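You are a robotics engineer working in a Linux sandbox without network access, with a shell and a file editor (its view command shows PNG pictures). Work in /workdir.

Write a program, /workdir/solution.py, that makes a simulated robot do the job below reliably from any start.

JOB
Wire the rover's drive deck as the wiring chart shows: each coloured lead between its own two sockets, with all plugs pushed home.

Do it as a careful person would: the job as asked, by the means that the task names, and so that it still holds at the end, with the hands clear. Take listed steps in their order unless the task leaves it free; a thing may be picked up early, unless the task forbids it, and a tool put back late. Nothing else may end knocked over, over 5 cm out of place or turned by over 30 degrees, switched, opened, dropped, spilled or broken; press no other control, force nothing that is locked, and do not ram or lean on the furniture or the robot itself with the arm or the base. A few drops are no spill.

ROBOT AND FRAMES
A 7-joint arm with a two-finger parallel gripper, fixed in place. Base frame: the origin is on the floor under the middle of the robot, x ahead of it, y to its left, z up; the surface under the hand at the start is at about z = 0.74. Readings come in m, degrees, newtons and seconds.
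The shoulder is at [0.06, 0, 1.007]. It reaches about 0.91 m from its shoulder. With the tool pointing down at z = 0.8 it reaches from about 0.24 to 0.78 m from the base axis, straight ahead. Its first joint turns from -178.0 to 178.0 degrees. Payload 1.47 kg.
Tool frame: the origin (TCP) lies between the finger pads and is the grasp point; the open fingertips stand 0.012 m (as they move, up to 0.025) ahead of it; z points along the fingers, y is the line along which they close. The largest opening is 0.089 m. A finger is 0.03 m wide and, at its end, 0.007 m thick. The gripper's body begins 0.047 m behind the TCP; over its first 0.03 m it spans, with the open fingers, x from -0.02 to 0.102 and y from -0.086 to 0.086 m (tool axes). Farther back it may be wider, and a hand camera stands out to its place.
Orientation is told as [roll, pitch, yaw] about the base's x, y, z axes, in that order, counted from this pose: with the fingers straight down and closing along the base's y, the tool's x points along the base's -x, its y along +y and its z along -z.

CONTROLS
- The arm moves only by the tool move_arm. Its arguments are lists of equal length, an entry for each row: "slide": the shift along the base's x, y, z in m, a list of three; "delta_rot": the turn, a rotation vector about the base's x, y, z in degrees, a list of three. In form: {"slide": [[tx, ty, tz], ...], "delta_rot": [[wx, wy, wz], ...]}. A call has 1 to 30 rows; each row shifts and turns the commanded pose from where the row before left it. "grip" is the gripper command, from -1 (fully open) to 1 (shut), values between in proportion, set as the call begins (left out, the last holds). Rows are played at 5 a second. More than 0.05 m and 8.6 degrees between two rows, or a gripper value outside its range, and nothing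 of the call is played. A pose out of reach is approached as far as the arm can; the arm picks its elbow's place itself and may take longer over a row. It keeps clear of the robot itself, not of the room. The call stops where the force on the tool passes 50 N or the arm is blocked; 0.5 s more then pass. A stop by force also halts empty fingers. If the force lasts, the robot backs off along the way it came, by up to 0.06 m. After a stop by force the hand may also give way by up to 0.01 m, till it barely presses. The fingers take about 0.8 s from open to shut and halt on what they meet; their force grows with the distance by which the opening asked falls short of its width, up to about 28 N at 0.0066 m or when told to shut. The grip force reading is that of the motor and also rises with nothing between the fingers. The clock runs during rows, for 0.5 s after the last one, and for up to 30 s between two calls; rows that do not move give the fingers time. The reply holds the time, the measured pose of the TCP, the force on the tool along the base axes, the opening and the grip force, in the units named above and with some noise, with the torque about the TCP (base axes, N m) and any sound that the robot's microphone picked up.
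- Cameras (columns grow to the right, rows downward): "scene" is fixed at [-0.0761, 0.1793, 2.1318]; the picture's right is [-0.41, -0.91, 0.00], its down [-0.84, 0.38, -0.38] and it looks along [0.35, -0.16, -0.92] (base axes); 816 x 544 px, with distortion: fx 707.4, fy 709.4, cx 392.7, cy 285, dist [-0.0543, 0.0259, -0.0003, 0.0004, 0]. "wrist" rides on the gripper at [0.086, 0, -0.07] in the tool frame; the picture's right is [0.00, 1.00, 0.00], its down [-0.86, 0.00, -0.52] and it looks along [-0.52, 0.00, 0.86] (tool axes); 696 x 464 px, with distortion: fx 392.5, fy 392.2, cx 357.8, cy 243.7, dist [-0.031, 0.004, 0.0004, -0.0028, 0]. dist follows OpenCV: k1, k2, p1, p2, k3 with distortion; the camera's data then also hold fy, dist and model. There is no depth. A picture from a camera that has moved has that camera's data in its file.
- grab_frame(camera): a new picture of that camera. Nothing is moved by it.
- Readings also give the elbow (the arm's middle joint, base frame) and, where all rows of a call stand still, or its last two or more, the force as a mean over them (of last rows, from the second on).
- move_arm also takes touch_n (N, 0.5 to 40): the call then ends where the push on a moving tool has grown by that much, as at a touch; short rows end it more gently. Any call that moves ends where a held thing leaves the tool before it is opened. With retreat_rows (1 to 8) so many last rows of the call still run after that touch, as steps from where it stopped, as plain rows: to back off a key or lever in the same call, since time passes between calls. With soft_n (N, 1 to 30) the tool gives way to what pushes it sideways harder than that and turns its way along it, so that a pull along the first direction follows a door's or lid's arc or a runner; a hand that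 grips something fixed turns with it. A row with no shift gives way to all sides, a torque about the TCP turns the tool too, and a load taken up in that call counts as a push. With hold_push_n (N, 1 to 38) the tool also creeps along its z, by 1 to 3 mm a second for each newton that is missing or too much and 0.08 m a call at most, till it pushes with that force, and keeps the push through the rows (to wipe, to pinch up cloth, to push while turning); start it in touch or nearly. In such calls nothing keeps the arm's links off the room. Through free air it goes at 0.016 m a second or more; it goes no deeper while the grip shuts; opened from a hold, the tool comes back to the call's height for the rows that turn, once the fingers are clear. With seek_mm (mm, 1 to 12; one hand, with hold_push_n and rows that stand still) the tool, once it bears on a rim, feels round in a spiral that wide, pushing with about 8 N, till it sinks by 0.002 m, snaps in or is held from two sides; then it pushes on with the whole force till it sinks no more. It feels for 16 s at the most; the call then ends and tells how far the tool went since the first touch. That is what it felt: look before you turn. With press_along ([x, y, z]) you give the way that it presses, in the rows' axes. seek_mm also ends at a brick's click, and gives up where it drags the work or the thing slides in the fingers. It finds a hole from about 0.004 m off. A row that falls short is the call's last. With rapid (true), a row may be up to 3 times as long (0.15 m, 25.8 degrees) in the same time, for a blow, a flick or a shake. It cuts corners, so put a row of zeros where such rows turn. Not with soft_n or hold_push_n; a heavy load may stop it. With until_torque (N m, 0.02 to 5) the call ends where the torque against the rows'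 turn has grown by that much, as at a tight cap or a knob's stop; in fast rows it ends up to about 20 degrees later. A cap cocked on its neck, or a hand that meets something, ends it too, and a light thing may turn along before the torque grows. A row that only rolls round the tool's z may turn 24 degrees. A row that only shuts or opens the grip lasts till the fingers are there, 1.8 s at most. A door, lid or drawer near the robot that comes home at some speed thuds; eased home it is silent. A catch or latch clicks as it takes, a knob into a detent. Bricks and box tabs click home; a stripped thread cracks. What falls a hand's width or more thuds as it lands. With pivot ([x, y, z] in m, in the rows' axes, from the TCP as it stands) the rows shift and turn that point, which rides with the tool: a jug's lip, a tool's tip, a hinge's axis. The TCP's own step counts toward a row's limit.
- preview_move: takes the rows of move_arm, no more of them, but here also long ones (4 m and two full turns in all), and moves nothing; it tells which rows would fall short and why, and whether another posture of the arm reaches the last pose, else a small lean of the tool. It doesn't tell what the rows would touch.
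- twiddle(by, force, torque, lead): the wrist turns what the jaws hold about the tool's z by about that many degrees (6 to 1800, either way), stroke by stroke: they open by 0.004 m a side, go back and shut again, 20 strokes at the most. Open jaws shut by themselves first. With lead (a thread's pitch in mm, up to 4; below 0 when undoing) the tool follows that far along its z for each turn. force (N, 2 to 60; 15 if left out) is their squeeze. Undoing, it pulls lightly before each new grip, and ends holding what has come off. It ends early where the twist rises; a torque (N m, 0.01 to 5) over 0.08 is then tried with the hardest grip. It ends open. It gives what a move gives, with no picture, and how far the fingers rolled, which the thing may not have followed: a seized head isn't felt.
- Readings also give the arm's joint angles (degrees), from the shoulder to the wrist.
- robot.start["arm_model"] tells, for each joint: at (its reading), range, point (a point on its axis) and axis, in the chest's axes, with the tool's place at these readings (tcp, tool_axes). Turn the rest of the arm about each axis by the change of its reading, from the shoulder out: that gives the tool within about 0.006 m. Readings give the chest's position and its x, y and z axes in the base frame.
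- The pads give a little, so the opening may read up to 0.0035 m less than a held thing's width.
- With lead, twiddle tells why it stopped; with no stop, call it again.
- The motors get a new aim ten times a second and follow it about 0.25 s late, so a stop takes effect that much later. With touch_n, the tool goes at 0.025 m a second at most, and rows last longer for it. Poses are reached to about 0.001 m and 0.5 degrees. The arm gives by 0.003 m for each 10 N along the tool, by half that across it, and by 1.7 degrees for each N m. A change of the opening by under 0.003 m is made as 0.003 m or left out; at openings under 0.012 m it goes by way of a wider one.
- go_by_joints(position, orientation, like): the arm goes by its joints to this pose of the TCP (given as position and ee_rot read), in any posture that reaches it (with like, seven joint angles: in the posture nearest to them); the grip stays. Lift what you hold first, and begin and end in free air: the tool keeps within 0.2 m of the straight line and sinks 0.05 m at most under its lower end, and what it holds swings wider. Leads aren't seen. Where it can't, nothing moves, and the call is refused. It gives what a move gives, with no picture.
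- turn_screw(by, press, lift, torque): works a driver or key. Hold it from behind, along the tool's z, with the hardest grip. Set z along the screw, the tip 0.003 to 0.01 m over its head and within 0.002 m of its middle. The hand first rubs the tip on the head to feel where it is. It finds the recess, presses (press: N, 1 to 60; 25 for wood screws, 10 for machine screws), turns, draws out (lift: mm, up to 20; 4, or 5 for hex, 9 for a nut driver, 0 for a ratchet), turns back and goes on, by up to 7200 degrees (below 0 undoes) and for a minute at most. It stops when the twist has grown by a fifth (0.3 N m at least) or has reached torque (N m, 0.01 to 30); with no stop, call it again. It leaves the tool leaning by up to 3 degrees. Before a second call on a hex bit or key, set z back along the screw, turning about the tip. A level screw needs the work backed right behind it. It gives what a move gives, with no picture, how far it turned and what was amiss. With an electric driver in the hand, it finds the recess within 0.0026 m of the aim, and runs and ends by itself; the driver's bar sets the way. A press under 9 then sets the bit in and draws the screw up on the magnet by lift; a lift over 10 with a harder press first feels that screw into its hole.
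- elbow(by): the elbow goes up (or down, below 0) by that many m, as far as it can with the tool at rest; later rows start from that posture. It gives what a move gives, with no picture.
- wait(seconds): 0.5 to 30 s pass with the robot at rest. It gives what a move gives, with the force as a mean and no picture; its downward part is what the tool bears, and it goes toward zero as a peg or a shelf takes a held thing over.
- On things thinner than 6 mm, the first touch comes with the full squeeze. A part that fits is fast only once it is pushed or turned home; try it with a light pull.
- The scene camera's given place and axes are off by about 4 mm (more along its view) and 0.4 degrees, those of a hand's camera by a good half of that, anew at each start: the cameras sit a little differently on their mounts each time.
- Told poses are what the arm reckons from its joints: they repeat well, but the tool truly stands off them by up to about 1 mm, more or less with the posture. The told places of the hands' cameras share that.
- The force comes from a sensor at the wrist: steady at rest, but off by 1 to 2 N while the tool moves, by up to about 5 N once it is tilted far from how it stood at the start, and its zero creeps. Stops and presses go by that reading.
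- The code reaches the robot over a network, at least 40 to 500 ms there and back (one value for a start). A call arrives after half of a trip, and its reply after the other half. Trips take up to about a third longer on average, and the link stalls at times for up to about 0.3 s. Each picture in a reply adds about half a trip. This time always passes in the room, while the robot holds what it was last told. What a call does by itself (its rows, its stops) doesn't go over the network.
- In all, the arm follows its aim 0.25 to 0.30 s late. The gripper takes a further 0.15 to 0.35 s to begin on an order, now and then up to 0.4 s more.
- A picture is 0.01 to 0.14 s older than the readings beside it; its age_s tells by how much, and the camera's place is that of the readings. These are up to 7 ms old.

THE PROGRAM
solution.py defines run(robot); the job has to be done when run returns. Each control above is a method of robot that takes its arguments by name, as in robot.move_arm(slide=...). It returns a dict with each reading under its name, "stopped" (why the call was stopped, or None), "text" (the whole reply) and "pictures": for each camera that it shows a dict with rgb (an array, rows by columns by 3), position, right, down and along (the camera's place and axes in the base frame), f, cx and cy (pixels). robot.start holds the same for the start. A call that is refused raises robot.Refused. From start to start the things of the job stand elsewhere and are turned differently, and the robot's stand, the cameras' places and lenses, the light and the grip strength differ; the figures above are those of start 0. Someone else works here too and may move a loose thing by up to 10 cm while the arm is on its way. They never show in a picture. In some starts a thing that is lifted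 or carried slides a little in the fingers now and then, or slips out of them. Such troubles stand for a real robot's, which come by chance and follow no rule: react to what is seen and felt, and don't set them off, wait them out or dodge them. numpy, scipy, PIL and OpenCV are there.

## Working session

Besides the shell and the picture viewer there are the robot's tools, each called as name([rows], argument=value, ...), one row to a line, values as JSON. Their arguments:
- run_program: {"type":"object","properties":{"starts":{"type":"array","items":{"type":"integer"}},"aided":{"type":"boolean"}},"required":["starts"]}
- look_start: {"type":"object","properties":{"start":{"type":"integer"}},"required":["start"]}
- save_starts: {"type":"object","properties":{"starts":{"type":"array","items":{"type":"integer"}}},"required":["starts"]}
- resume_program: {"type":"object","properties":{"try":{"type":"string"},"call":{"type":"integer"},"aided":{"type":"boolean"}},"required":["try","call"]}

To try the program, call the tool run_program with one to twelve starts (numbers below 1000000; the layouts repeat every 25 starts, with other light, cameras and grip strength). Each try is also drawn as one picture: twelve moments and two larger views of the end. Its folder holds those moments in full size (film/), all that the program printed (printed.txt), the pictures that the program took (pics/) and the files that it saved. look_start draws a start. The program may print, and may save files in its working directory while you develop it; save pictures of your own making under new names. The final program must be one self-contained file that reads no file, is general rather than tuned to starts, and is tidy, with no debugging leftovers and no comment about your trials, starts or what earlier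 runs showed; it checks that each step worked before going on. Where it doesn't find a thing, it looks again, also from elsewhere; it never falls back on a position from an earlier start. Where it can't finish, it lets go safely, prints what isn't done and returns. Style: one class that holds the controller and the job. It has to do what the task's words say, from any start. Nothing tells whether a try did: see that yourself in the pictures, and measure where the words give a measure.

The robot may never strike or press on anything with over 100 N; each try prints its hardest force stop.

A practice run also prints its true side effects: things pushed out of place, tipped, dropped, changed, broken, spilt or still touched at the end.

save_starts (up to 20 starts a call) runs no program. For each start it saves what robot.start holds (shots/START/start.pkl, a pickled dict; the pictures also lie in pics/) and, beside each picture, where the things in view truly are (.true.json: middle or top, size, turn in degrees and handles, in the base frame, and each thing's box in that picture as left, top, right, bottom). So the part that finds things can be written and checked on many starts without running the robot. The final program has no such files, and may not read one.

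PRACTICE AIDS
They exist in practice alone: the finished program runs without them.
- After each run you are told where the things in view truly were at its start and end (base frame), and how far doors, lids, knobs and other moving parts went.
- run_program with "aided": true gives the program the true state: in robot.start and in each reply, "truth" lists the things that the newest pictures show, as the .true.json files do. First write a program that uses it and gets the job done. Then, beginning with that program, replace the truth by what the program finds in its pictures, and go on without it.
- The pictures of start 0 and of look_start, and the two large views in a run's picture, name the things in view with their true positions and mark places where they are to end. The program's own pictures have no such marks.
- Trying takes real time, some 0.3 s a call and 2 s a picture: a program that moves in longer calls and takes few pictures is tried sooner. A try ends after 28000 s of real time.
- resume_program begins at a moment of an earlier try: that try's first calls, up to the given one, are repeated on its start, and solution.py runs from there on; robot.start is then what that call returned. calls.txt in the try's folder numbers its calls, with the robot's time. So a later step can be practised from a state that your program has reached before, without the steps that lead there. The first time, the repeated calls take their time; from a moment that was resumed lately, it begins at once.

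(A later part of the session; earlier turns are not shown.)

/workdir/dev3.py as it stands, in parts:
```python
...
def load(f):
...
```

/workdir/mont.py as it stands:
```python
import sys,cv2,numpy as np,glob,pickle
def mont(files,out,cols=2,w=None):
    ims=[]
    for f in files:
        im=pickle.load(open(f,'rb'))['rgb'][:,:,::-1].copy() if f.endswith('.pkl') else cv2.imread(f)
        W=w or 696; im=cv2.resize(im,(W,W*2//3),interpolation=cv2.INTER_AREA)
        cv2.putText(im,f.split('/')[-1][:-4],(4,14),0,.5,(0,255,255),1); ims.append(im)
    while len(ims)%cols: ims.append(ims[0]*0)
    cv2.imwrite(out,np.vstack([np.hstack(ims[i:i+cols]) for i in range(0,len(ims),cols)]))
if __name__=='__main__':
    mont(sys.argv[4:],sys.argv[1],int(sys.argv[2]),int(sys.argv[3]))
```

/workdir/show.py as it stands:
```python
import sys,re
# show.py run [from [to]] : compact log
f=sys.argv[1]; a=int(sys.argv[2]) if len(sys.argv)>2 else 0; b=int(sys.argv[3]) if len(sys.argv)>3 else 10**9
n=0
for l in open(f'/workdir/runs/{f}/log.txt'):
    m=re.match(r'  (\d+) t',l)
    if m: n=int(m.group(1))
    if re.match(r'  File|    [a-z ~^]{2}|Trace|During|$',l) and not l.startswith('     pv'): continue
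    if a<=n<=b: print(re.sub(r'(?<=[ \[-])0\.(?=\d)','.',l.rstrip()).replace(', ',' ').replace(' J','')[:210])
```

View /workdir/v/a.png

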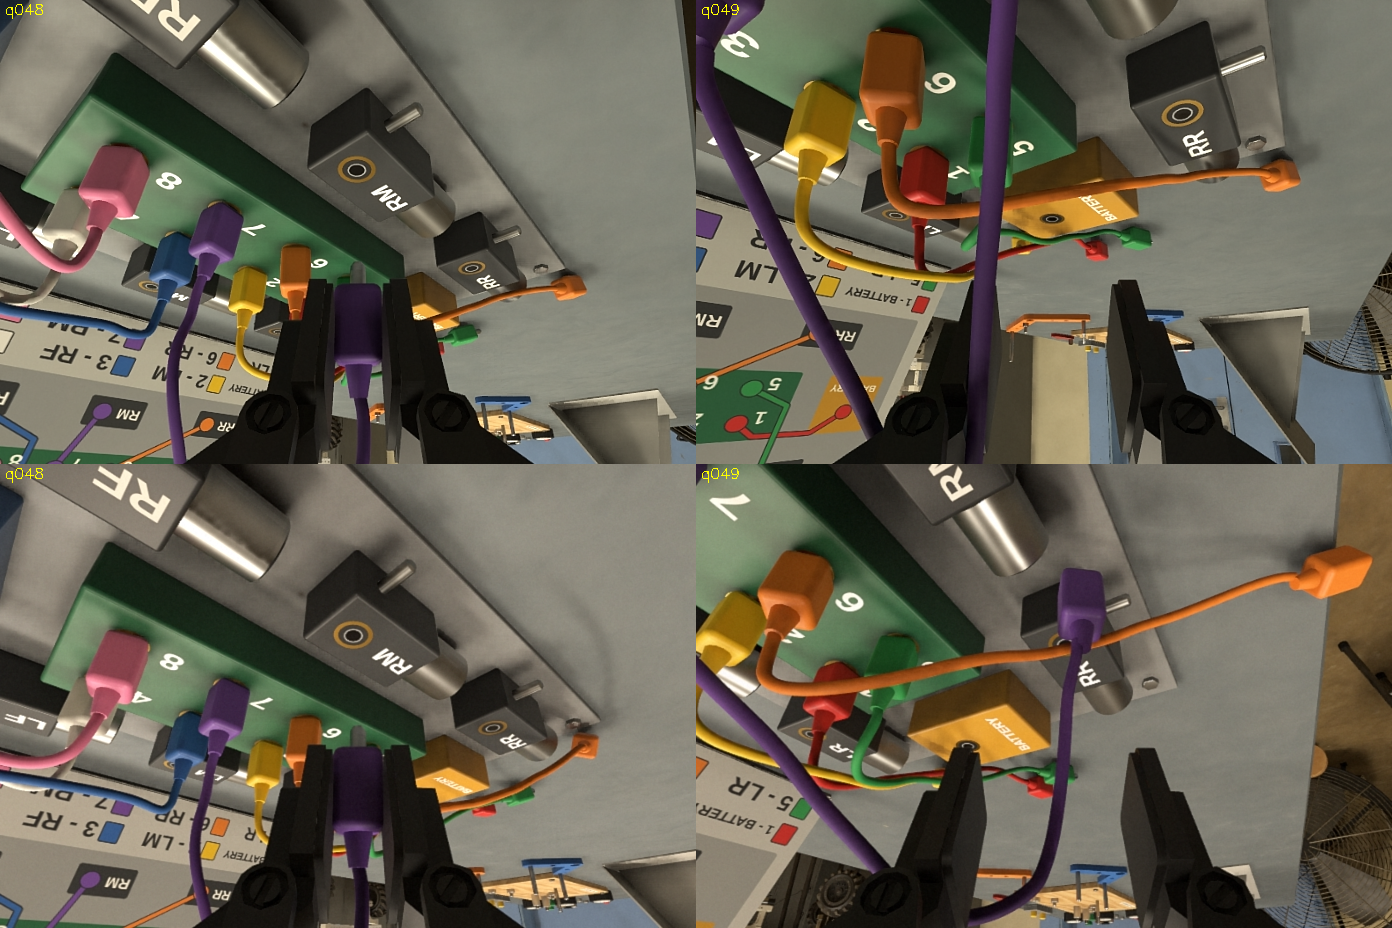

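```bash
cd /workdir && python3 show.py 021_start3 364 406 | cut -c1-200; python3 show.py 021_start6 424 452 | cut -c1-200
```

```text
  364 t611 mo4  [.5507 -.0448 1.0130] [23.6 -15.0] F [.4 .1 .4] M [-.02 .04 .02] .0259 .1
wire_end [white] call 364
take [white] call 364
  365 t614 go0  [.4844 -.4182 1.1695] [-89.8 18.0] F [.3 .5 .4] M [-.06 .04 -.01] .0259 .1 [-26 18 -18 65 -8 85 47]
   pic 63
 find_plugs -> [[[.5008 -.4163 .7508 315.9 17.1 5.4]] shot]
  368 t618 mo11 grip=0.4151 [.4080 -.4939 .9135] [-44.3 41.8] F [.5 .1 .1] M [-.03 .06 -.03] .0259 .2
   pic 64
   refit True [.5020 -.4164 .7479 314.6 .0644 .0150] 1.4s err [ .3  3.3 -1.1] yaw -0 true dip 6
  371 t622 mo5 grip=0.4151 [.4839 -.4001 .8387] [-45.3 46.0] F [.3 -.1 -.1] M [-.01 .04 -.01] .0259 .1
   pic 65
   refit True [.5014 -.4175 .7519 315.7 3.9 21.3] 2.2s err [-.3  2.2  3. ] yaw 1 true dip 6
  374 t626 mo3 grip=0.3722 [.4910 -.4059 .8029] [-44.5 42.3] F [.3 .1 .1] M [-.02 .04 -.02] .0293 .0
  375 t628 mo3 touc=8 [.4918 -.4084 .7735] [-44.4 41.9] F [.6 -.2 .2] M [.02 .08 -.01] .0293 .0
  376 t630 mo1 grip=1.0000 [.4918 -.4083 .7735] [-44.4 41.9] F [.4 -.3 .1] M [.03 .05 .01] .0161 28.5
  377 t631 mo2  [.4916 -.4078 .8145] [-43.9 42.3] F [.5 .0 -.1] M [-.02 .07 -.03] .0161 28.1
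bring_second [LF 4] call 377
  379 t636 mo16  [.5324 -.2809 .8594] [-89.8 -30.1] F [.5 -.1 .1] M [-.03 .05 .05] .0161 28.3 [-20 40 -28 82 38 87 33]
plug_in [LF] call 379
   pic 66 believed [-3.8  0.  25.7] a44 off-vertical 14 | true [-5.6  .3 28. ] off-vertical 13 at [.532 -.262 .838]
set_in [[.5328 -.2705 .7726] -89.8 -30.1] call 380
  381 t637 mo2  [.5323 -.2801 .8335] [-89.8 -30.1] F [.5 -.3 .2] M [.0 .06 .05] .0161 27.8
  382 t638 mo2 touc=6 [.5330 -.2801 .8188] [-89.8 -30.1] F [.4 -.3 .1] M [.0 .05 .05] .0161 27.9
swivel [13.9 -89.8 [.5328 -.2705 .7726]] call 382
  383 t640 mo7 hold=13 [.5343 -.2823 .8166] [-89.5 -31.0] F [-2.8 5.8 12.8] M [.41 .23 .12] .0161 28.1
  384 t657 mo3 hold=13 seek=6 [.5316 -.2846 .8142] [-94.4 -27.9] F [-.8 -3.3 7.0] M [-.01 .12 .08] .0161 28.4  the tool went since the first touch: [-.003 -.0022 -.0024]
  385 t659 mo5 hold=13 grip=0.7053 [.5320 -.2848 .8140] [-94.2 -28.1] F [-2.7 -2.3 12.2] M [.11 .2 .11] .0161 17.1
  386 t662 mo8 hold=13 [.5332 -.2895 .8124] [-93.8 -29.1] F [-2.3 5.6 11.2] M [.44 .17 .1] .0163 17.8
  387 t663 mo4 hold=13 [.5328 -.2938 .8113] [-93.8 -29.0] F [-3.1 4.7 11.2] M [.4 .22 .15] .0163 17.7
  388 t665 mo5 hold=10 grip=1.0000 soft=1 [.5321 -.2937 .8113] [-94.2 -28.4] F [.2 1.0 9.2] M [.2 .06 .07] .0163 27.7
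  389 t675 mo3 hold=28 seek=6 soft=1 [.5331 -.2921 .8070] [-92.3 -26.3] F [.3 -.5 .9] M [.0 .05 .05] .0161 28.1  the tool went since the first touch: [.0009 .0016 -.0044] heard: snap stopped in row 3:
 set_in -> True
  390 t676 mo4 hold=2 soft=1 [.5331 -.2921 .8070] [-92.3 -26.4] F [-.2 .1 2.6] M [.07 .06 .07] .0161 27.7
  391 t677 mo1 grip=0.4151 [.5330 -.2917 .8056] [-92.3 -26.4] F [.5 .0 .0] M [-.01 .06 .05] .0259 .0
  392 t679 mo3  [.5335 -.2923 .8415] [-92.4 -26.1] F [.6 -.1 .0] M [.01 .07 .06] .0259 .0
disentangle [] call 392
  393 t681 mo4 touc=4 [.5338 -.2919 .8819] [-92.3 -26.2] F [.8 .4 -2.0] M [-.04 .07 .05] .0259 .0  stopped in row 2: the force on the tool changed by as much as was asked; the commanded pose now lies 
  394 t684 mo3 touc=4 [.5352 -.2522 .8668] [-92.3 -26.5] F [.6 -.4 -.1] M [.04 .06 .05] .0259 .1
  395 t686 mo3 touc=4 [.5343 -.2519 .8895] [-92.3 -26.4] F [.1 .1 -2.1] M [-.03 .03 .06] .0259 .1  stopped in row 1: the force on the tool changed by as much as was asked; the commanded pose now lies 
  396 t690 mo3 touc=4 [.5371 -.2121 .8739] [-92.3 -26.5] F [.2 -.9 -1.0] M [.02 .03 .08] .0259 .1
  397 t691 mo3 touc=4 [.5359 -.2131 .8796] [-92.3 -26.5] F [-.8 -1.2 -2.6] M [.01 -.05 .07] .0259 1.2  stopped in row 1: the force on the tool changed by as much as was asked; the commanded pose now l
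  398 t694 mo3 touc=4 [.5698 -.2134 .8634] [-92.2 -26.5] F [-1.3 -.8 -1.3] M [-.01 .0 .08] .0264 1.5  stopped in row 3: the force on the tool changed by as much as was asked; the commanded pose now li
  399 t695 mo3 touc=4 [.5673 -.2138 .8687] [-92.2 -26.5] F [-2.6 -1.4 -3.0] M [.02 -.07 .09] .0264 1.7  stopped in row 1: the force on the tool changed by as much as was asked; the commanded pose now 
  400 t700 mo4 touc=4 [.4898 -.2103 .8542] [-92.3 -26.5] F [1.4 -.4 -.2] M [.0 .12 .08] .0259 .0
  401 t702 mo3 touc=4 [.4909 -.2108 .8754] [-92.2 -26.4] F [1.1 -.1 -1.0] M [-.06 .06 .06] .0259 .0  stopped in row 1: the force on the tool changed by as much as was asked; the commanded pose now lie
  402 t706 mo4 touc=4 [.4877 -.2698 .8594] [-92.3 -26.4] F [.4 .3 -.1] M [-.01 .04 .05] .0259 .1
  403 t708 mo3 touc=4 [.4881 -.2701 .8883] [-92.2 -26.6] F [.6 .6 -.7] M [-.01 .07 .06] .0259 .0  stopped in row 2: the force on the tool changed by as much as was asked; the commanded pose now lies o
  404 t713 mo4 touc=4 [.4909 -.1897 .8727] [-92.2 -26.6] F [.9 -1.0 -.1] M [.03 .07 .06] .0259 .1
  405 t719 mo29  [.4905 -.1903 1.0129] [-92.2 -26.3] F [.7 -.1 -.1] M [.02 .08 .06] .0259 .2 [-10 10 -28 99 26 88 50]
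wire_end [pink] call 405
take [pink] call 405
  406 t721 go0  [.4846 -.4180 1.1692] [-90.1 17.9] F [.6 .1 .1] M [-.01 .08 -.01] .0259 .1 [-28 19 -14 64 -9 86 48]
   pic 67
 find_plugs -> [[[.3907 -.4366 .7501 258.3 -10.8 4.9]] shot]
  424 t728 mo3 touc=8 [.5778 -.3071 .7687] [-43.3 46.0] F [.9 -1.5 .1] M [.17 .11 .08] .0261 .1
  425 t729 mo1 grip=1.0000 [.5778 -.3070 .7686] [-43.3 46.0] F [1.2 -1.4 .3] M [.18 .15 .06] .0158 27.9
  426 t730 mo2  [.5784 -.3079 .8091] [-43.3 46.0] F [.8 -1.2 -.1] M [.12 .08 .05] .0158 27.9
bring_second [LF 4] call 426
  428 t734 mo15  [.5866 -.1824 .8606] [-78.2 -29.9] F [.4 -.9 -.6] M [.13 .06 .02] .0158 28.2 [1 47 -44 79 48 93 29]
plug_in [LF] call 428
   pic 73 believed [-3.3  0.  26.6] a44 off-vertical 14 | true [-3.9  .3 24.9] off-vertical 11 at [.583 -.167 .841]
set_in [[.5835 -.1722 .7723] -78.2 -29.9] call 429
  430 t735 mo2  [.5854 -.1806 .8344] [-78.2 -29.9] F [.6 -.5 -.4] M [.07 .07 .03] .0158 27.3
  431 t736 mo2 touc=6 [.5861 -.1814 .8196] [-78.2 -29.9] F [.4 -1.0 -.6] M [.14 .05 .01] .0158 27.8
swivel [14.1 -78.2 [.5835 -.1722 .7723]] call 431
  432 t738 mo7 hold=13 [.5857 -.1841 .8097] [-77.8 -30.8] F [-6.8 4.2 13.6] M [.45 .42 .12] .0158 27.3
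  433 t740 mo5 hold=13 grip=0.7120 [.5858 -.1842 .8095] [-77.9 -30.9] F [-6.3 4.3 13.1] M [.42 .39 .12] .0158 17.6
  434 t742 mo6 hold=13 [.5877 -.1917 .8072] [-77.9 -30.8] F [-4.6 4.8 11.0] M [.53 .33 .11] .0165 15.1
  435 t744 mo5 hold=10 grip=1.0000 soft=1 [.5868 -.1915 .8077] [-78.2 -29.9] F [-.9 .3 10.3] M [.35 .14 .03] .0165 27.4
rock_home [-78.2 13] call 435
  436 t746 mo7 hold=35 soft=1 [.5867 -.1914 .8032] [-78.0 -30.8] F [-.2 .7 34.3] M [.5 .32 .12] .0158 27.8  heard: snap
 set_in -> True
  437 t748 mo4 hold=2 soft=1 [.5863 -.1908 .8035] [-78.8 -29.6] F [2.6 -2.1 4.6] M [.14 .01 .0] .0158 28.0
  438 t749 mo1 grip=0.4151 [.5862 -.1909 .8034] [-78.8 -29.6] F [.3 -.7 -.3] M [.11 .05 .01] .0261 .0
  439 t750 mo3  [.5854 -.1892 .8356] [-78.4 -29.7] F [.9 -1.3 .0] M [.17 .12 .03] .0261 .1
disentangle [] call 439
  440 t753 mo4 touc=4 [.5850 -.1884 .8816] [-78.4 -29.7] F [.4 -.5 -1.9] M [.13 .05 .01] .0261 .0  stopped in row 2: the force on the tool changed by as much as was asked; the commanded pose now lies 
  441 t756 mo3 touc=4 [.5769 -.1503 .8667] [-78.4 -29.7] F [1.0 -.5 -.1] M [.06 .13 .06] .0261 .0
  442 t758 mo3 touc=4 [.5767 -.1499 .8883] [-78.4 -29.7] F [.6 -.7 -.9] M [.08 .06 .02] .0261 .2  stopped in row 1: the force on the tool changed by as much as was asked; the commanded pose now lies o
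  443 t761 mo3 touc=4 [.5691 -.1108 .8725] [-78.4 -29.7] F [.8 -.8 -.6] M [.08 .08 .04] .0261 .0
  444 t762 mo3 touc=4 [.5684 -.1109 .8810] [-78.3 -29.7] F [.1 -1.5 -2.3] M [.12 .0 .02] .0261 .4  stopped in row 1: the force on the tool changed by as much as was asked; the commanded pose now lies 
  445 t765 mo3 touc=4 [.6081 -.1028 .8656] [-78.4 -29.7] F [-.9 -1.4 -1.9] M [.1 .02 .05] .0264 .7
  446 t767 mo3 touc=4 [.6068 -.1039 .8710] [-78.3 -29.7] F [-1.9 -2.4 -3.6] M [.21 -.04 .03] .0264 1.0  stopped in row 1: the force on the tool changed by as much as was asked; the commanded pose now 
  447 t771 mo4 touc=4 [.5297 -.1186 .8571] [-78.4 -29.7] F [1.7 -.5 -1.0] M [.12 .06 .02] .0257 .1
  448 t773 mo3 touc=4 [.5299 -.1193 .8774] [-78.3 -29.7] F [1.0 -.8 -.9] M [.07 .03 .01] .0261 .1  stopped in row 1: the force on the tool changed by as much as was asked; the commanded pose now lies 
  449 t777 mo4 touc=4 [.5423 -.1775 .8613] [-78.4 -29.7] F [.4 -.7 -.6] M [.13 .07 .01] .0261 .1
  450 t779 mo3 touc=4 [.5415 -.1771 .8897] [-78.3 -29.8] F [1.0 .4 -2.6] M [.13 .16 .06] .0261 .5  stopped in row 2: the force on the tool changed by as much as was asked; the commanded pose now lies 
  451 t784 mo4 touc=4 [.5264 -.0997 .8751] [-78.3 -29.7] F [1.0 -1.1 -.1] M [.09 .11 .03] .0261 .0
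  452 t790 mo29  [.5257 -.0993 1.0123] [-78.4 -29.7] F [.4 -.5 -.4] M [.08 .06 .0] .0261 .1 [11 16 -41 94 32 95 44]
wire_end [pink] call 452
take [pink] call 452
```

```bash
cd /workdir && python3 mont.py v/a.png 2 696 runs/021_start3/q066.png runs/021_start6/q073.png runs/021_start1/q068.png runs/021_start16/q065.png; grep -h "^set_in" runs/021_start*/log.txt | awk '{print $5,$6}' | tr '\n' ' ' | cut -c1-100; for s in 1 2 3 5 6 8 14 16; do echo $s $(grep -A3 "^plug_in" runs/021_start$s/log.txt | grep -E "^plug_in|^set_in" | awk '/^plug_in/{printf "%s:", $2} /^set_in/{printf "%d/%d ", $5,$6}'); done
```

```text
-96.0 -25.8] 45.8 -26.1] 48.8 -26.1] -126.7 -26.0] 85.1 -26.0] -44.9 -29.9] -88.1 -30.3] 82.6 -16.1]
1 [1]:-96/-25 [8]:45/-26 [4]:48/-26 [5]:-126/-26 [3]:85/-26 [6]:-44/-29 [2]:-88/-30 [7]:82/-16 [RM]:-129/-26 [LM]:-15/-25 [RR]:90/-26 [RF]:-131/-26 [LR]:29/-26 [LF]:-87/-26 [RADIO]:-81/-26 [BATTERY]:98/-26
2 [1]:-96/-25 [8]:45/-25 [4]:48/-25 [5]:-126/-26 [3]:85/-26 [6]:-44/-26 [2]:-87/-30 [7]:83/-15 [RM]:-129/-26 [LM]:-14/-26 [RR]:89/-26 [RF]:-131/-26 [5]:-126/-7 [LR]:29/-29 [LF]:-27/-26 [RADIO]:-81/-26 [BATTERY]:99/-26 [7]:127/4 [RM]:-129/-29
3 [1]:-87/-25 [8]:103/-25 [4]:60/-25 [5]:-133/-26 [3]:81/-25 [6]:-34/-26 [2]:-93/-25 [7]:93/-15 [RM]:-148/-25 [LM]:-48/-26 [RR]:95/-25 [RF]:-132/-30 [LR]:23/-26 [LF]:-89/-30 [RADIO]:-82/-25 [BATTERY]:90/-25
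5 [1]:-97/-25 [8]:109/-25 [4]:51/-26 [5]:-125/-25 [3]:86/-26 [6]:-42/-30 [2]:-88/-26 [7]:85/-15 [RM]:-136/-25 [LM]:-46/-26 [RR]:120/-25 [RF]:-138/-25 [LR]:55/-26 [LF]:-58/-26 [RADIO]:-79/-25 [BATTERY]:94/-26 [7]:130/-8 [RM]:133/-26 [7]:130/-7 [7]:131/-8
6 [1]:-88/-26 [8]:103/-26 [4]:59/-30 [5]:-133/-26 [3]:139/-29 [6]:-34/-26 [2]:-94/-26 [7]:94/-16 [RM]:-144/-26 [LM]:-51/-26 [RR]:127/-25 [RF]:-131/-25 [5]:2/-8 [LR]:50/-26 [LF]:-78/-29 [RADIO]:-69/-26 [BATTERY]:103/-26
8 [1]:-103/-26 [8]:43/-30 [4]:59/-25 [5]:-132/-29 [3]:80/-25 [6]:-34/-25 [2]:-94/-26 [7]:94/-16 [RM]:-144/-26 [LM]:-51/-25 [RR]:128/-25 [RF]:-131/-26 [LR]:50/-26 [LF]:-78/-26 [RADIO]:-69/-25 [BATTERY]:103/-25
14 [1]:-94/-26 [8]:45/-26 [4]:47/-26 [5]:-123/-26 [3]:85/-25 [2]:-87/-26 [7]:84/-16 [RM]:87/-25 [LM]:-61/-26 [6]:-86/-15 [RR]:111/-26 [RF]:-131/-25 [LR]:58/-26 [LF]:-46/-30 [RADIO]:-69/-25 [BATTERY]:99/-26
16 [1]:-87/-26 [8]:100/-26 [4]:57/-26 [5]:-132/-25 [3]:138/-26 [6]:-35/-26 [2]:-79/-25 [7]:92/-16 [RM]:-131/-25 [LM]:-52/-25 [RR]:114/-26 [RF]:-134/-25 [LR]:51/-26 [LF]:-35/-26 [RADIO]:-72/-25 [BATTERY]:89/-26
```

View /workdir/v/a.png

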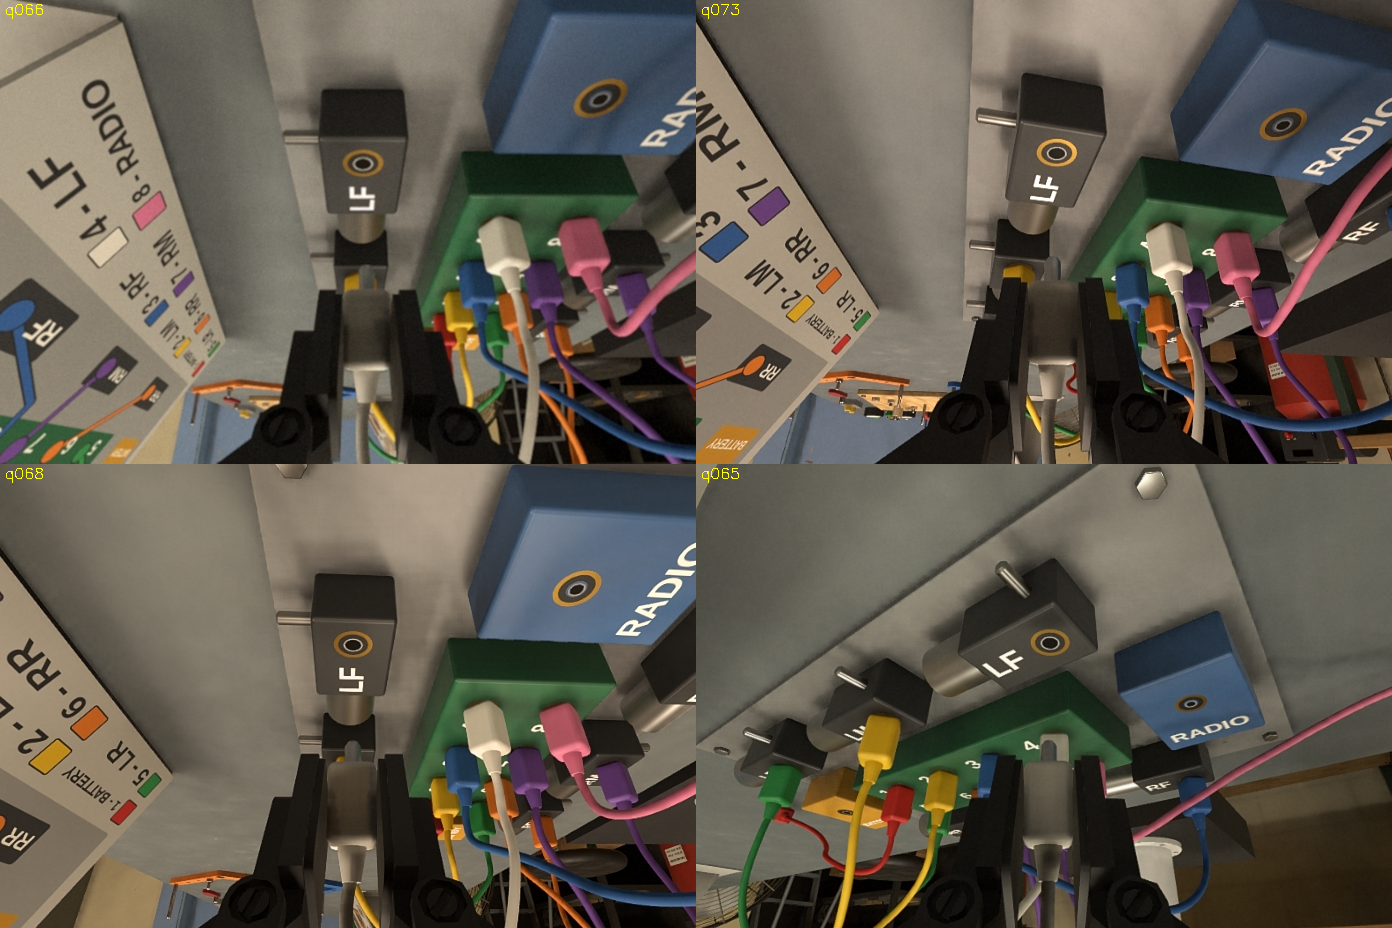

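```bash
cd /workdir && python3 show.py 021_start2 407 436 | cut -c1-200; python3 show.py 021_start6 342 370 | cut -c1-200;  python3 show.py 021_start8 338 366 | cut -c1-200
```

```text
  407 t686 mo5  [.2944 -.2364 1.0130] [-130.6 -14.9] F [.3 .9 .0] M [-.1 .05 .01] .0259 .1
wire_end [green] call 407
take [green] call 407
  408 t690 go0  [.4351 .1700 1.1702] [90.2 17.8] F [.4 .8 .1] M [-.1 .06 .04] .0259 .0 [23 -15 -7 102 15 88 -74]
   pic 66
 find_plugs -> [[[.3941 .1795 .7484 106.8 -.0061 .0031]] shot]
  411 t693 mo9 grip=0.4151 [.5140 .1971 .9071] [106.6 42.1] F [1.2 1.1 .1] M [-.1 .13 .18] .0259 .0
   pic 67
   refit True [.3942 .1792 .7484 105.9 .0669 .0052] .3s err [-.6  .3 -.6] yaw 88 true dip 5
  414 t695 mo5 grip=0.4151 [.4047 .1413 .8345] [105.8 56.1] F [1.0 1.3 .3] M [-.12 .08 .19] .0259 .1
   pic 68
   refit True [.3948 .1788 .7484 106.6 .2675 .0115] .5s err [ .1 -.1 -.6] yaw 89 true dip 5
  417 t696 mo3 grip=0.4151 [.4023 .1538 .7954] [106.4 55.7] F [1.1 1.0 .6] M [-.12 .08 .2] .0259 .1
  418 t698 mo3 touc=8 [.4018 .1590 .7744] [106.6 54.9] F [1.2 .4 2.6] M [-.27 .06 .19] .0259 .0  stopped in row 3: the force on the tool changed by as much as was asked; the commanded pose now lies on
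  419 t699 mo1 grip=0.4151 [.4016 .1591 .7744] [106.7 54.9] F [1.2 .1 3.3] M [-.37 .03 .19] .0259 .1
  420 t700 mo3  [.4055 .1419 .8343] [106.7 56.1] F [1.1 1.0 .5] M [-.12 .07 .2] .0259 .1
take !! the fingers did not close on the plug
wire_end !! the fingers did not close on the plug
wire_end [green] call 420
take [green] call 420
disentangle [] call 420
  421 t705 mo4 touc=4 [.4050 .1416 .9326] [106.7 56.3] F [.9 .8 .6] M [-.1 .06 .17] .0259 .1
  422 t707 mo6  [.4049 .1416 1.0130] [106.4 29.8] F [.7 .8 .1] M [-.09 .09 .09] .0259 .1
  423 t708 go0  [.4353 .1699 1.1702] [90.1 17.7] F [.5 .5 -.2] M [-.04 .08 .04] .0259 .1 [23 -15 -7 102 15 88 -74]
   pic 69
 find_plugs -> [[[.3940 .1792 .7484 106.8 -.0036 .0031]] shot]
  426 t711 mo9 grip=0.4151 [.5140 .1960 .9071] [106.7 42.1] F [.9 .9 .3] M [-.1 .09 .14] .0259 .0
   pic 70
   refit True [.3942 .1791 .7484 105.9 .0423 .0047] .3s err [-.5  .2 -.6] yaw 88 true dip 5
  429 t713 mo5 grip=0.4151 [.4041 .1423 .8339] [105.8 56.2] F [1.2 .9 .5] M [-.11 .09 .21] .0259 .1
   pic 71
   refit True [.3947 .1791 .7484 106.5 .2538 .0094] .5s err [-0.   .2 -.6] yaw 88 true dip 5
  432 t715 mo3 grip=0.4151 [.4028 .1534 .7963] [106.5 55.8] F [.9 1.3 .6] M [-.14 .06 .18] .0259 .0
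  433 t717 mo3 touc=8 [.4010 .1594 .7740] [106.2 54.9] F [.6 .5 3.7] M [-.42 .04 .13] .0259 .2  stopped in row 3: the force on the tool changed by as much as was asked; the commanded pose now lies on 
  434 t718 mo1 grip=0.4151 [.4011 .1594 .7742] [106.3 54.9] F [.2 .5 3.0] M [-.36 .03 .1] .0259 .0
  435 t719 mo3  [.4060 .1421 .8340] [106.7 56.0] F [1.1 .9 .6] M [-.12 .08 .2] .0259 .0
take !! the fingers did not close on the plug
wire_end !! the fingers did not close on the plug
wire_end [green] call 435
unplug [5] call 435
  342 t604 mo5  [.3953 -.1858 1.0132] [-130.9 -15.1] F [.2 -.8 -.3] M [.14 .02 .03] .0261 .1
wire_end [green] call 342
take [green] call 342
  343 t607 go0  [.5363 .2191 1.1692] [89.8 17.8] F [.6 -.5 -.4] M [.09 .08 .02] .0261 .0 [6 7 12 78 16 89 -71]
   pic 59
 find_plugs -> [[[.4660 .2184 .7498 109.7 -9.0 6.9]] shot]
  346 t610 mo8 grip=0.4151 [.5841 .2416 .9070] [109.7 42.1] F [.4 -.6 -.5] M [.11 .04 .0] .0261 .1
   pic 60
   refit True [.4664 .2186 .7506 113.4 16.8 11.7] .3s err [ .8 -1.3 -1.1] yaw 1 true dip 21
  349 t612 mo4 grip=0.3948 [.4749 .2011 .8439] [113.4 43.2] F [.2 -.1 -.3] M [.04 .02 .0] .0261 .0
   pic 61
   refit True [.4670 .2189 .7516 114.2 19.8 4.7] .3s err [ 1.4 -1.  -0. ] yaw 2 true dip 21
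  352 t614 mo3 grip=0.4151 [.4723 .2075 .8053] [114.4 40.5] F [.6 -.7 -.2] M [.09 .06 .01] .0261 .0
  353 t616 mo3 touc=8 [.4726 .2078 .7824] [113.9 40.0] F [.7 -1.2 .2] M [.12 .06 .0] .0261 .0  stopped in row 3: the force on the tool changed by as much as was asked; the commanded pose now lies on t
  354 t616 mo1 grip=0.4151 [.4727 .2078 .7825] [114.0 40.0] F [.6 -.7 -.3] M [.11 .07 .02] .0261 .1
  355 t618 mo3  [.4725 .2056 .8452] [114.2 39.9] F [.7 -.7 -.2] M [.09 .07 .01] .0261 .0
take !! the fingers did not close on the plug
wire_end !! the fingers did not close on the plug
wire_end [green] call 355
take [green] call 355
  356 t620 mo6  [.4727 .2057 1.0125] [114.0 30.3] F [.8 -.8 -.8] M [.15 .11 .01] .0261 .1
  357 t621 go0  [.5362 .2191 1.1691] [90.0 18.1] F [.4 -.8 .0] M [.12 .05 .02] .0261 .0 [0 7 18 79 15 89 -71]
   pic 62
 find_plugs -> [[[.4663 .2187 .7497 110.1 -8.8 6.5]] shot]
  360 t624 mo8 grip=0.4151 [.5849 .2433 .9081] [110.1 41.9] F [.5 -.7 -.3] M [.1 .05 .01] .0261 .2
   pic 63
   refit True [.4669 .2188 .7520 114.4 19.8 6.6] .2s err [ 1.3 -1.1  .3] yaw 1 true dip 21
  363 t626 mo4 grip=0.4114 [.4723 .2053 .8453] [114.4 40.0] F [.8 -.4 .1] M [.04 .08 .04] .0261 .0
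   pic 64
   refit True [.4669 .2190 .7520 114.4 20.2 3.8] .3s err [ 1.3 -.9  .4] yaw 1 true dip 21
  366 t627 mo3 grip=0.4151 [.4721 .2081 .8048] [114.5 40.1] F [.7 -.7 -.1] M [.09 .07 .02] .0261 .0
  367 t629 mo3 touc=8 [.4734 .2084 .7814] [114.5 39.5] F [.1 -1.1 -.1] M [.12 .04 -.01] .0261 .1  stopped in row 3: the force on the tool changed by as much as was asked; the commanded pose now lies o
  368 t630 mo1 grip=0.4151 [.4735 .2085 .7814] [114.5 39.5] F [.3 -.7 .1] M [.07 .05 .0] .0261 .2
  369 t631 mo3  [.4723 .2067 .8461] [114.4 39.6] F [.5 -.6 -.1] M [.07 .05 .01] .0261 .1
take !! the fingers did not close on the plug
wire_end !! the fingers did not close on the plug
wire_end [green] call 369
unplug [5] call 369
  338 t564 mo4  [.3971 -.1851 1.0131] [-130.1 -14.9] F [.7 .4 .4] M [-.06 .12 .01] .0261 .0
wire_end [green] call 338
take [green] call 338
  339 t568 go0  [.5353 .2206 1.1694] [89.9 18.0] F [.4 .3 .2] M [-.04 .06 .01] .0261 .1 [7 7 11 79 16 89 -72]
   pic 58
 find_plugs -> [[[.4863 .2090 .7501 124.1 -8.7 -8.2]] shot]
  342 t571 mo10 grip=0.4151 [.5960 .2608 .9082] [124.1 42.1] F [.5 -.4 -.4] M [.08 .08 .01] .0261 .0
   pic 59
   refit True [.4869 .2097 .7539 127.8 19.1 -5.5] .3s err [1.5 .9 .2] yaw 41 true dip 19
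  345 t573 mo4 grip=0.4151 [.4966 .1974 .8475] [127.7 41.0] F [.2 -.3 -.3] M [.06 .05 .0] .0261 .1
   pic 60
   refit True [.4863 .2096 .7526 127.3 18.3 -17.1] .3s err [ .9  .8 -1.1] yaw 40 true dip 19
  348 t575 mo3 grip=0.3807 [.4949 .1990 .8051] [127.8 41.6] F [.5 -.5 -.3] M [.08 .09 .01] .0261 .1
  349 t577 mo3 touc=8 [.4950 .1997 .7792] [127.2 41.5] F [.4 -1.2 5.6] M [.15 .04 .01] .0261 .0
  350 t577 mo1 grip=0.3807 [.4950 .1996 .7792] [127.2 41.5] F [.5 -1.2 5.9] M [.13 .02 .01] .0261 .1
  351 t579 mo3  [.4955 .1964 .8430] [127.3 41.9] F [-.3 -.4 -.4] M [.08 .01 -.05] .0261 .1
take !! the fingers did not close on the plug
wire_end !! the fingers did not close on the plug
wire_end [green] call 351
take [green] call 351
  352 t580 mo6  [.4951 .1966 1.0123] [127.4 30.0] F [.4 .0 -.3] M [.02 .08 .03] .0261 .0
  353 t582 go0  [.5364 .2203 1.1699] [90.2 18.0] F [.4 .0 -.1] M [.01 .05 .02] .0261 .0 [2 7 17 78 15 89 -71]
   pic 61
 find_plugs -> [[[.4859 .2095 .7503 123.7 -10.7 -8.1]] shot]
  356 t585 mo10 grip=0.4151 [.5949 .2605 .9072] [123.5 42.0] F [.2 -.1 .2] M [.0 .03 .0] .0261 .0
   pic 62
   refit True [.4867 .2108 .7580 128.5 21.6 -3.4] .3s err [3.3 1.  3.4] yaw 41 true dip 22
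  359 t587 mo4 grip=0.4151 [.4939 .2018 .8520] [128.2 38.5] F [.7 -.5 .0] M [.05 .09 .02] .0261 .0
   pic 63
   refit True [.4848 .2098 .7534 128.1 21.4 -21.6] .5s err [ 1.4  .1 -1.2] yaw 41 true dip 22
  362 t589 mo3 grip=0.3717 [.4917 .2018 .8075] [128.2 38.5] F [.5 -.6 -.4] M [.1 .08 .0] .0289 .1
  363 t591 mo3 touc=8 [.4918 .2006 .7786] [128.2 38.4] F [.6 -1.4 2.8] M [.1 .03 .0] .0289 .0
  364 t593 mo1 grip=1.0000 [.4910 .2010 .7781] [128.3 38.4] F [.2 -.8 .7] M [.05 .06 .01] .0164 27.4
  365 t594 mo2  [.4919 .2009 .8169] [128.2 38.7] F [.0 -.2 -.5] M [.05 .04 -.02] .0164 27.9
bring_second [LR 5] call 365
```

```bash
cd /workdir && python3 mont.py v/a.png 3 620 runs/021_start2/q06[678].png runs/021_start6/q059.png runs/021_start6/q06[01].png runs/021_start8/q05[89].png runs/021_start8/q060.png
```

```text
(no output)
```

View /workdir/v/a.png

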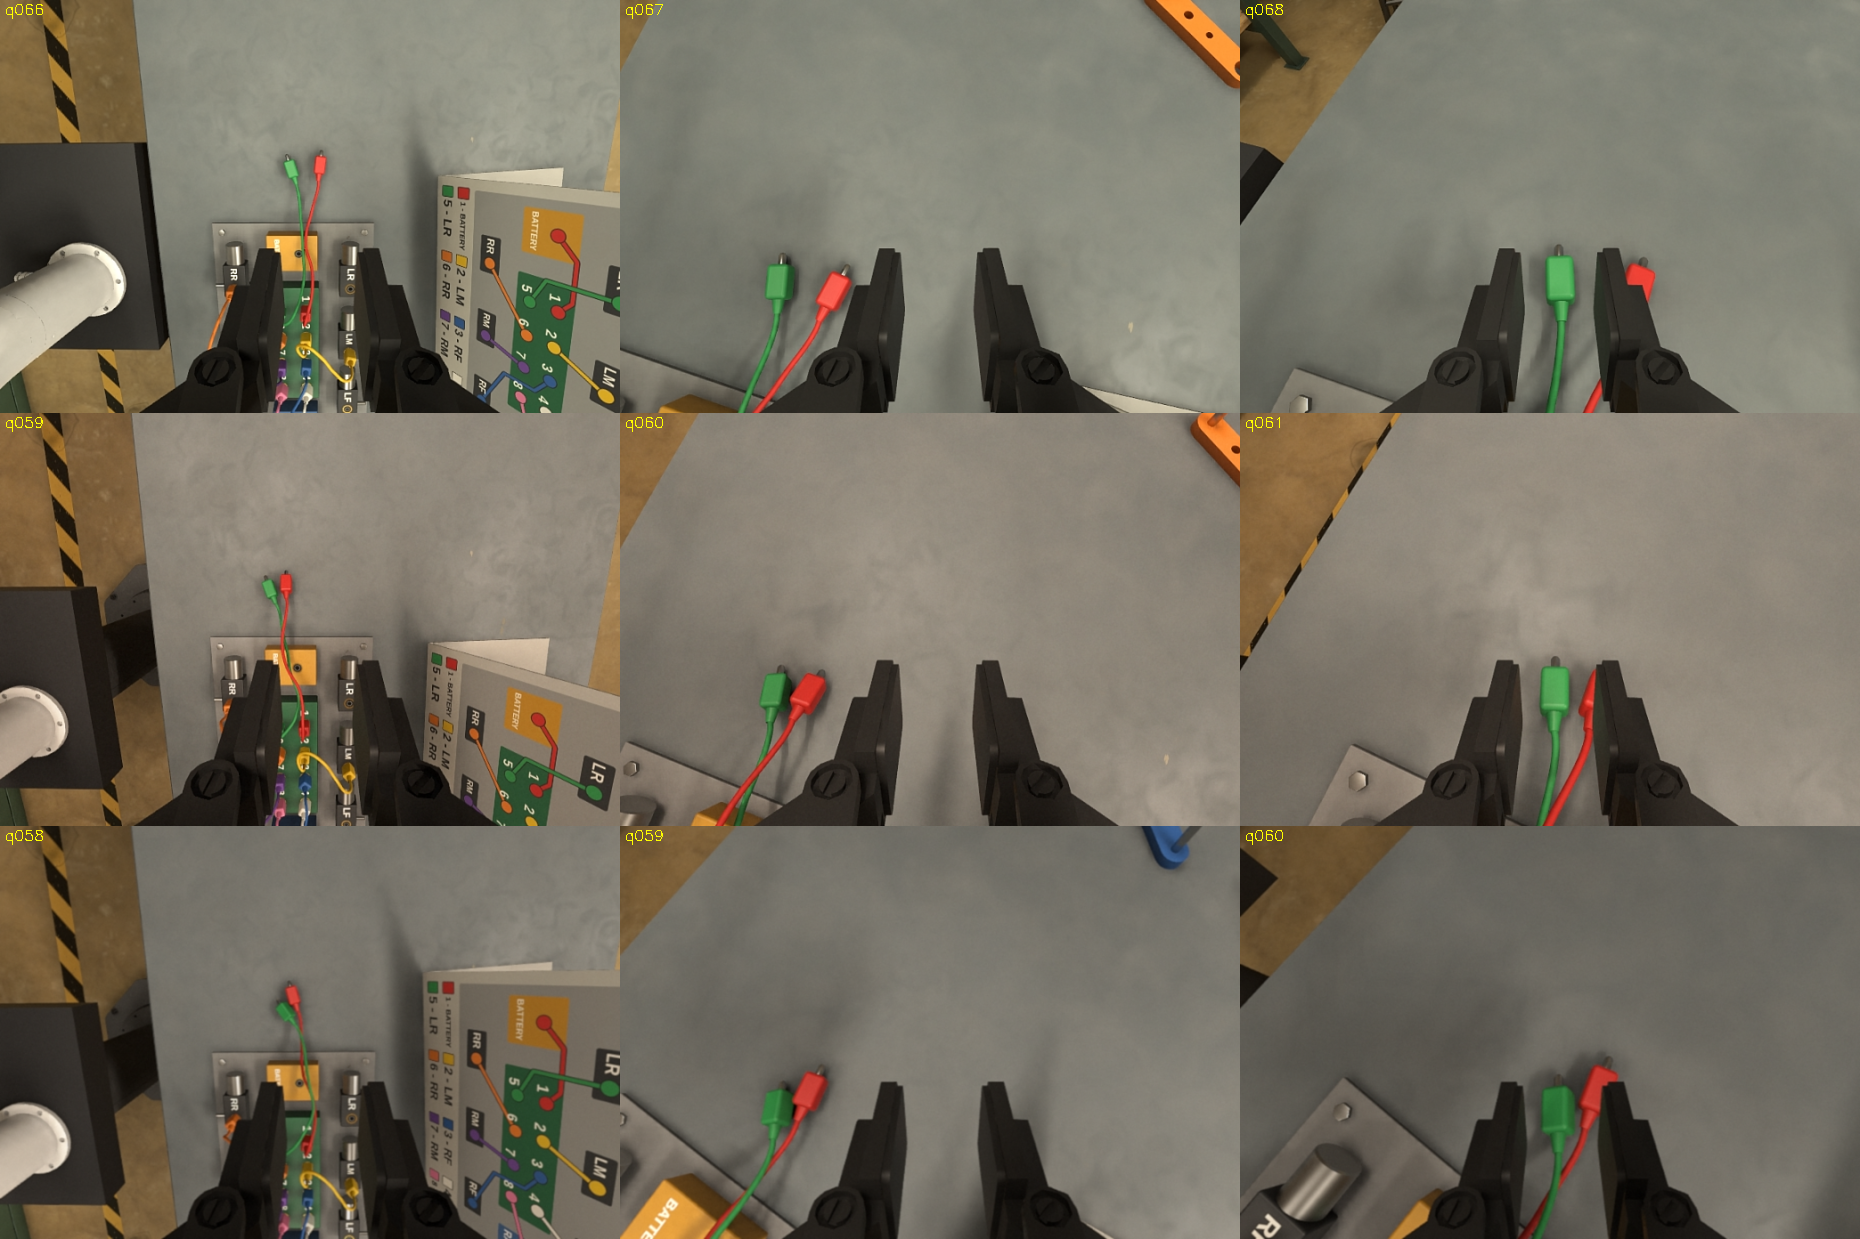

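```bash
cd /workdir && cat > lefts.py <<'E'
import sys,pickle,glob,numpy as np
run,side=sys.argv[1],int(sys.argv[2]); out=[]
for f in sorted(glob.glob(f'runs/{run}/q*.pkl')):
    q=pickle.load(open(f,'rb'))
    if q['tcp'][2]>1.12 and np.sign(q['tcp'][1]-q['deck'][1])==side and abs(q['tcp'][1]-q['deck'][1])>.15: out.append(f[:-3]+'png')
print(*out)
E
python3 mont.py v/a.png 4 480 $(python3 lefts.py 021_start6 1); grep -A1 -E "^bring_first|lay_ways" runs/021_start6/log.txt | grep -E "^bring_first|lay_ways" | cut -c1-100
```

```text
bring_first [1] call 34
 lay_ways -> [82.1 78.1 86.1 74.1]
bring_first [8] call 60
 lay_ways -> [-97.9 -101.9 -93.9 -105.9]
bring_first [4] call 88
 lay_ways -> [-77.9 -81.9 -85.9 -73.9]
bring_first [5] call 121
 lay_ways -> [98.1 102.1 106.1 94.1]
bring_first [3] call 147
 lay_ways -> [-65.9 -69.9 -61.9 -53.9]
bring_first [6] call 179
 lay_ways -> [110.1 106.1 102.1 114.1]
bring_first [2] call 205
 lay_ways -> [70.1 74.1 78.1 66.1]
bring_first [7] call 231
 lay_ways -> [-113.9 -109.9 -117.9 -105.9]
bring_first [5] call 377
 lay_ways -> [110.1 114.1 106.1 102.1]
```

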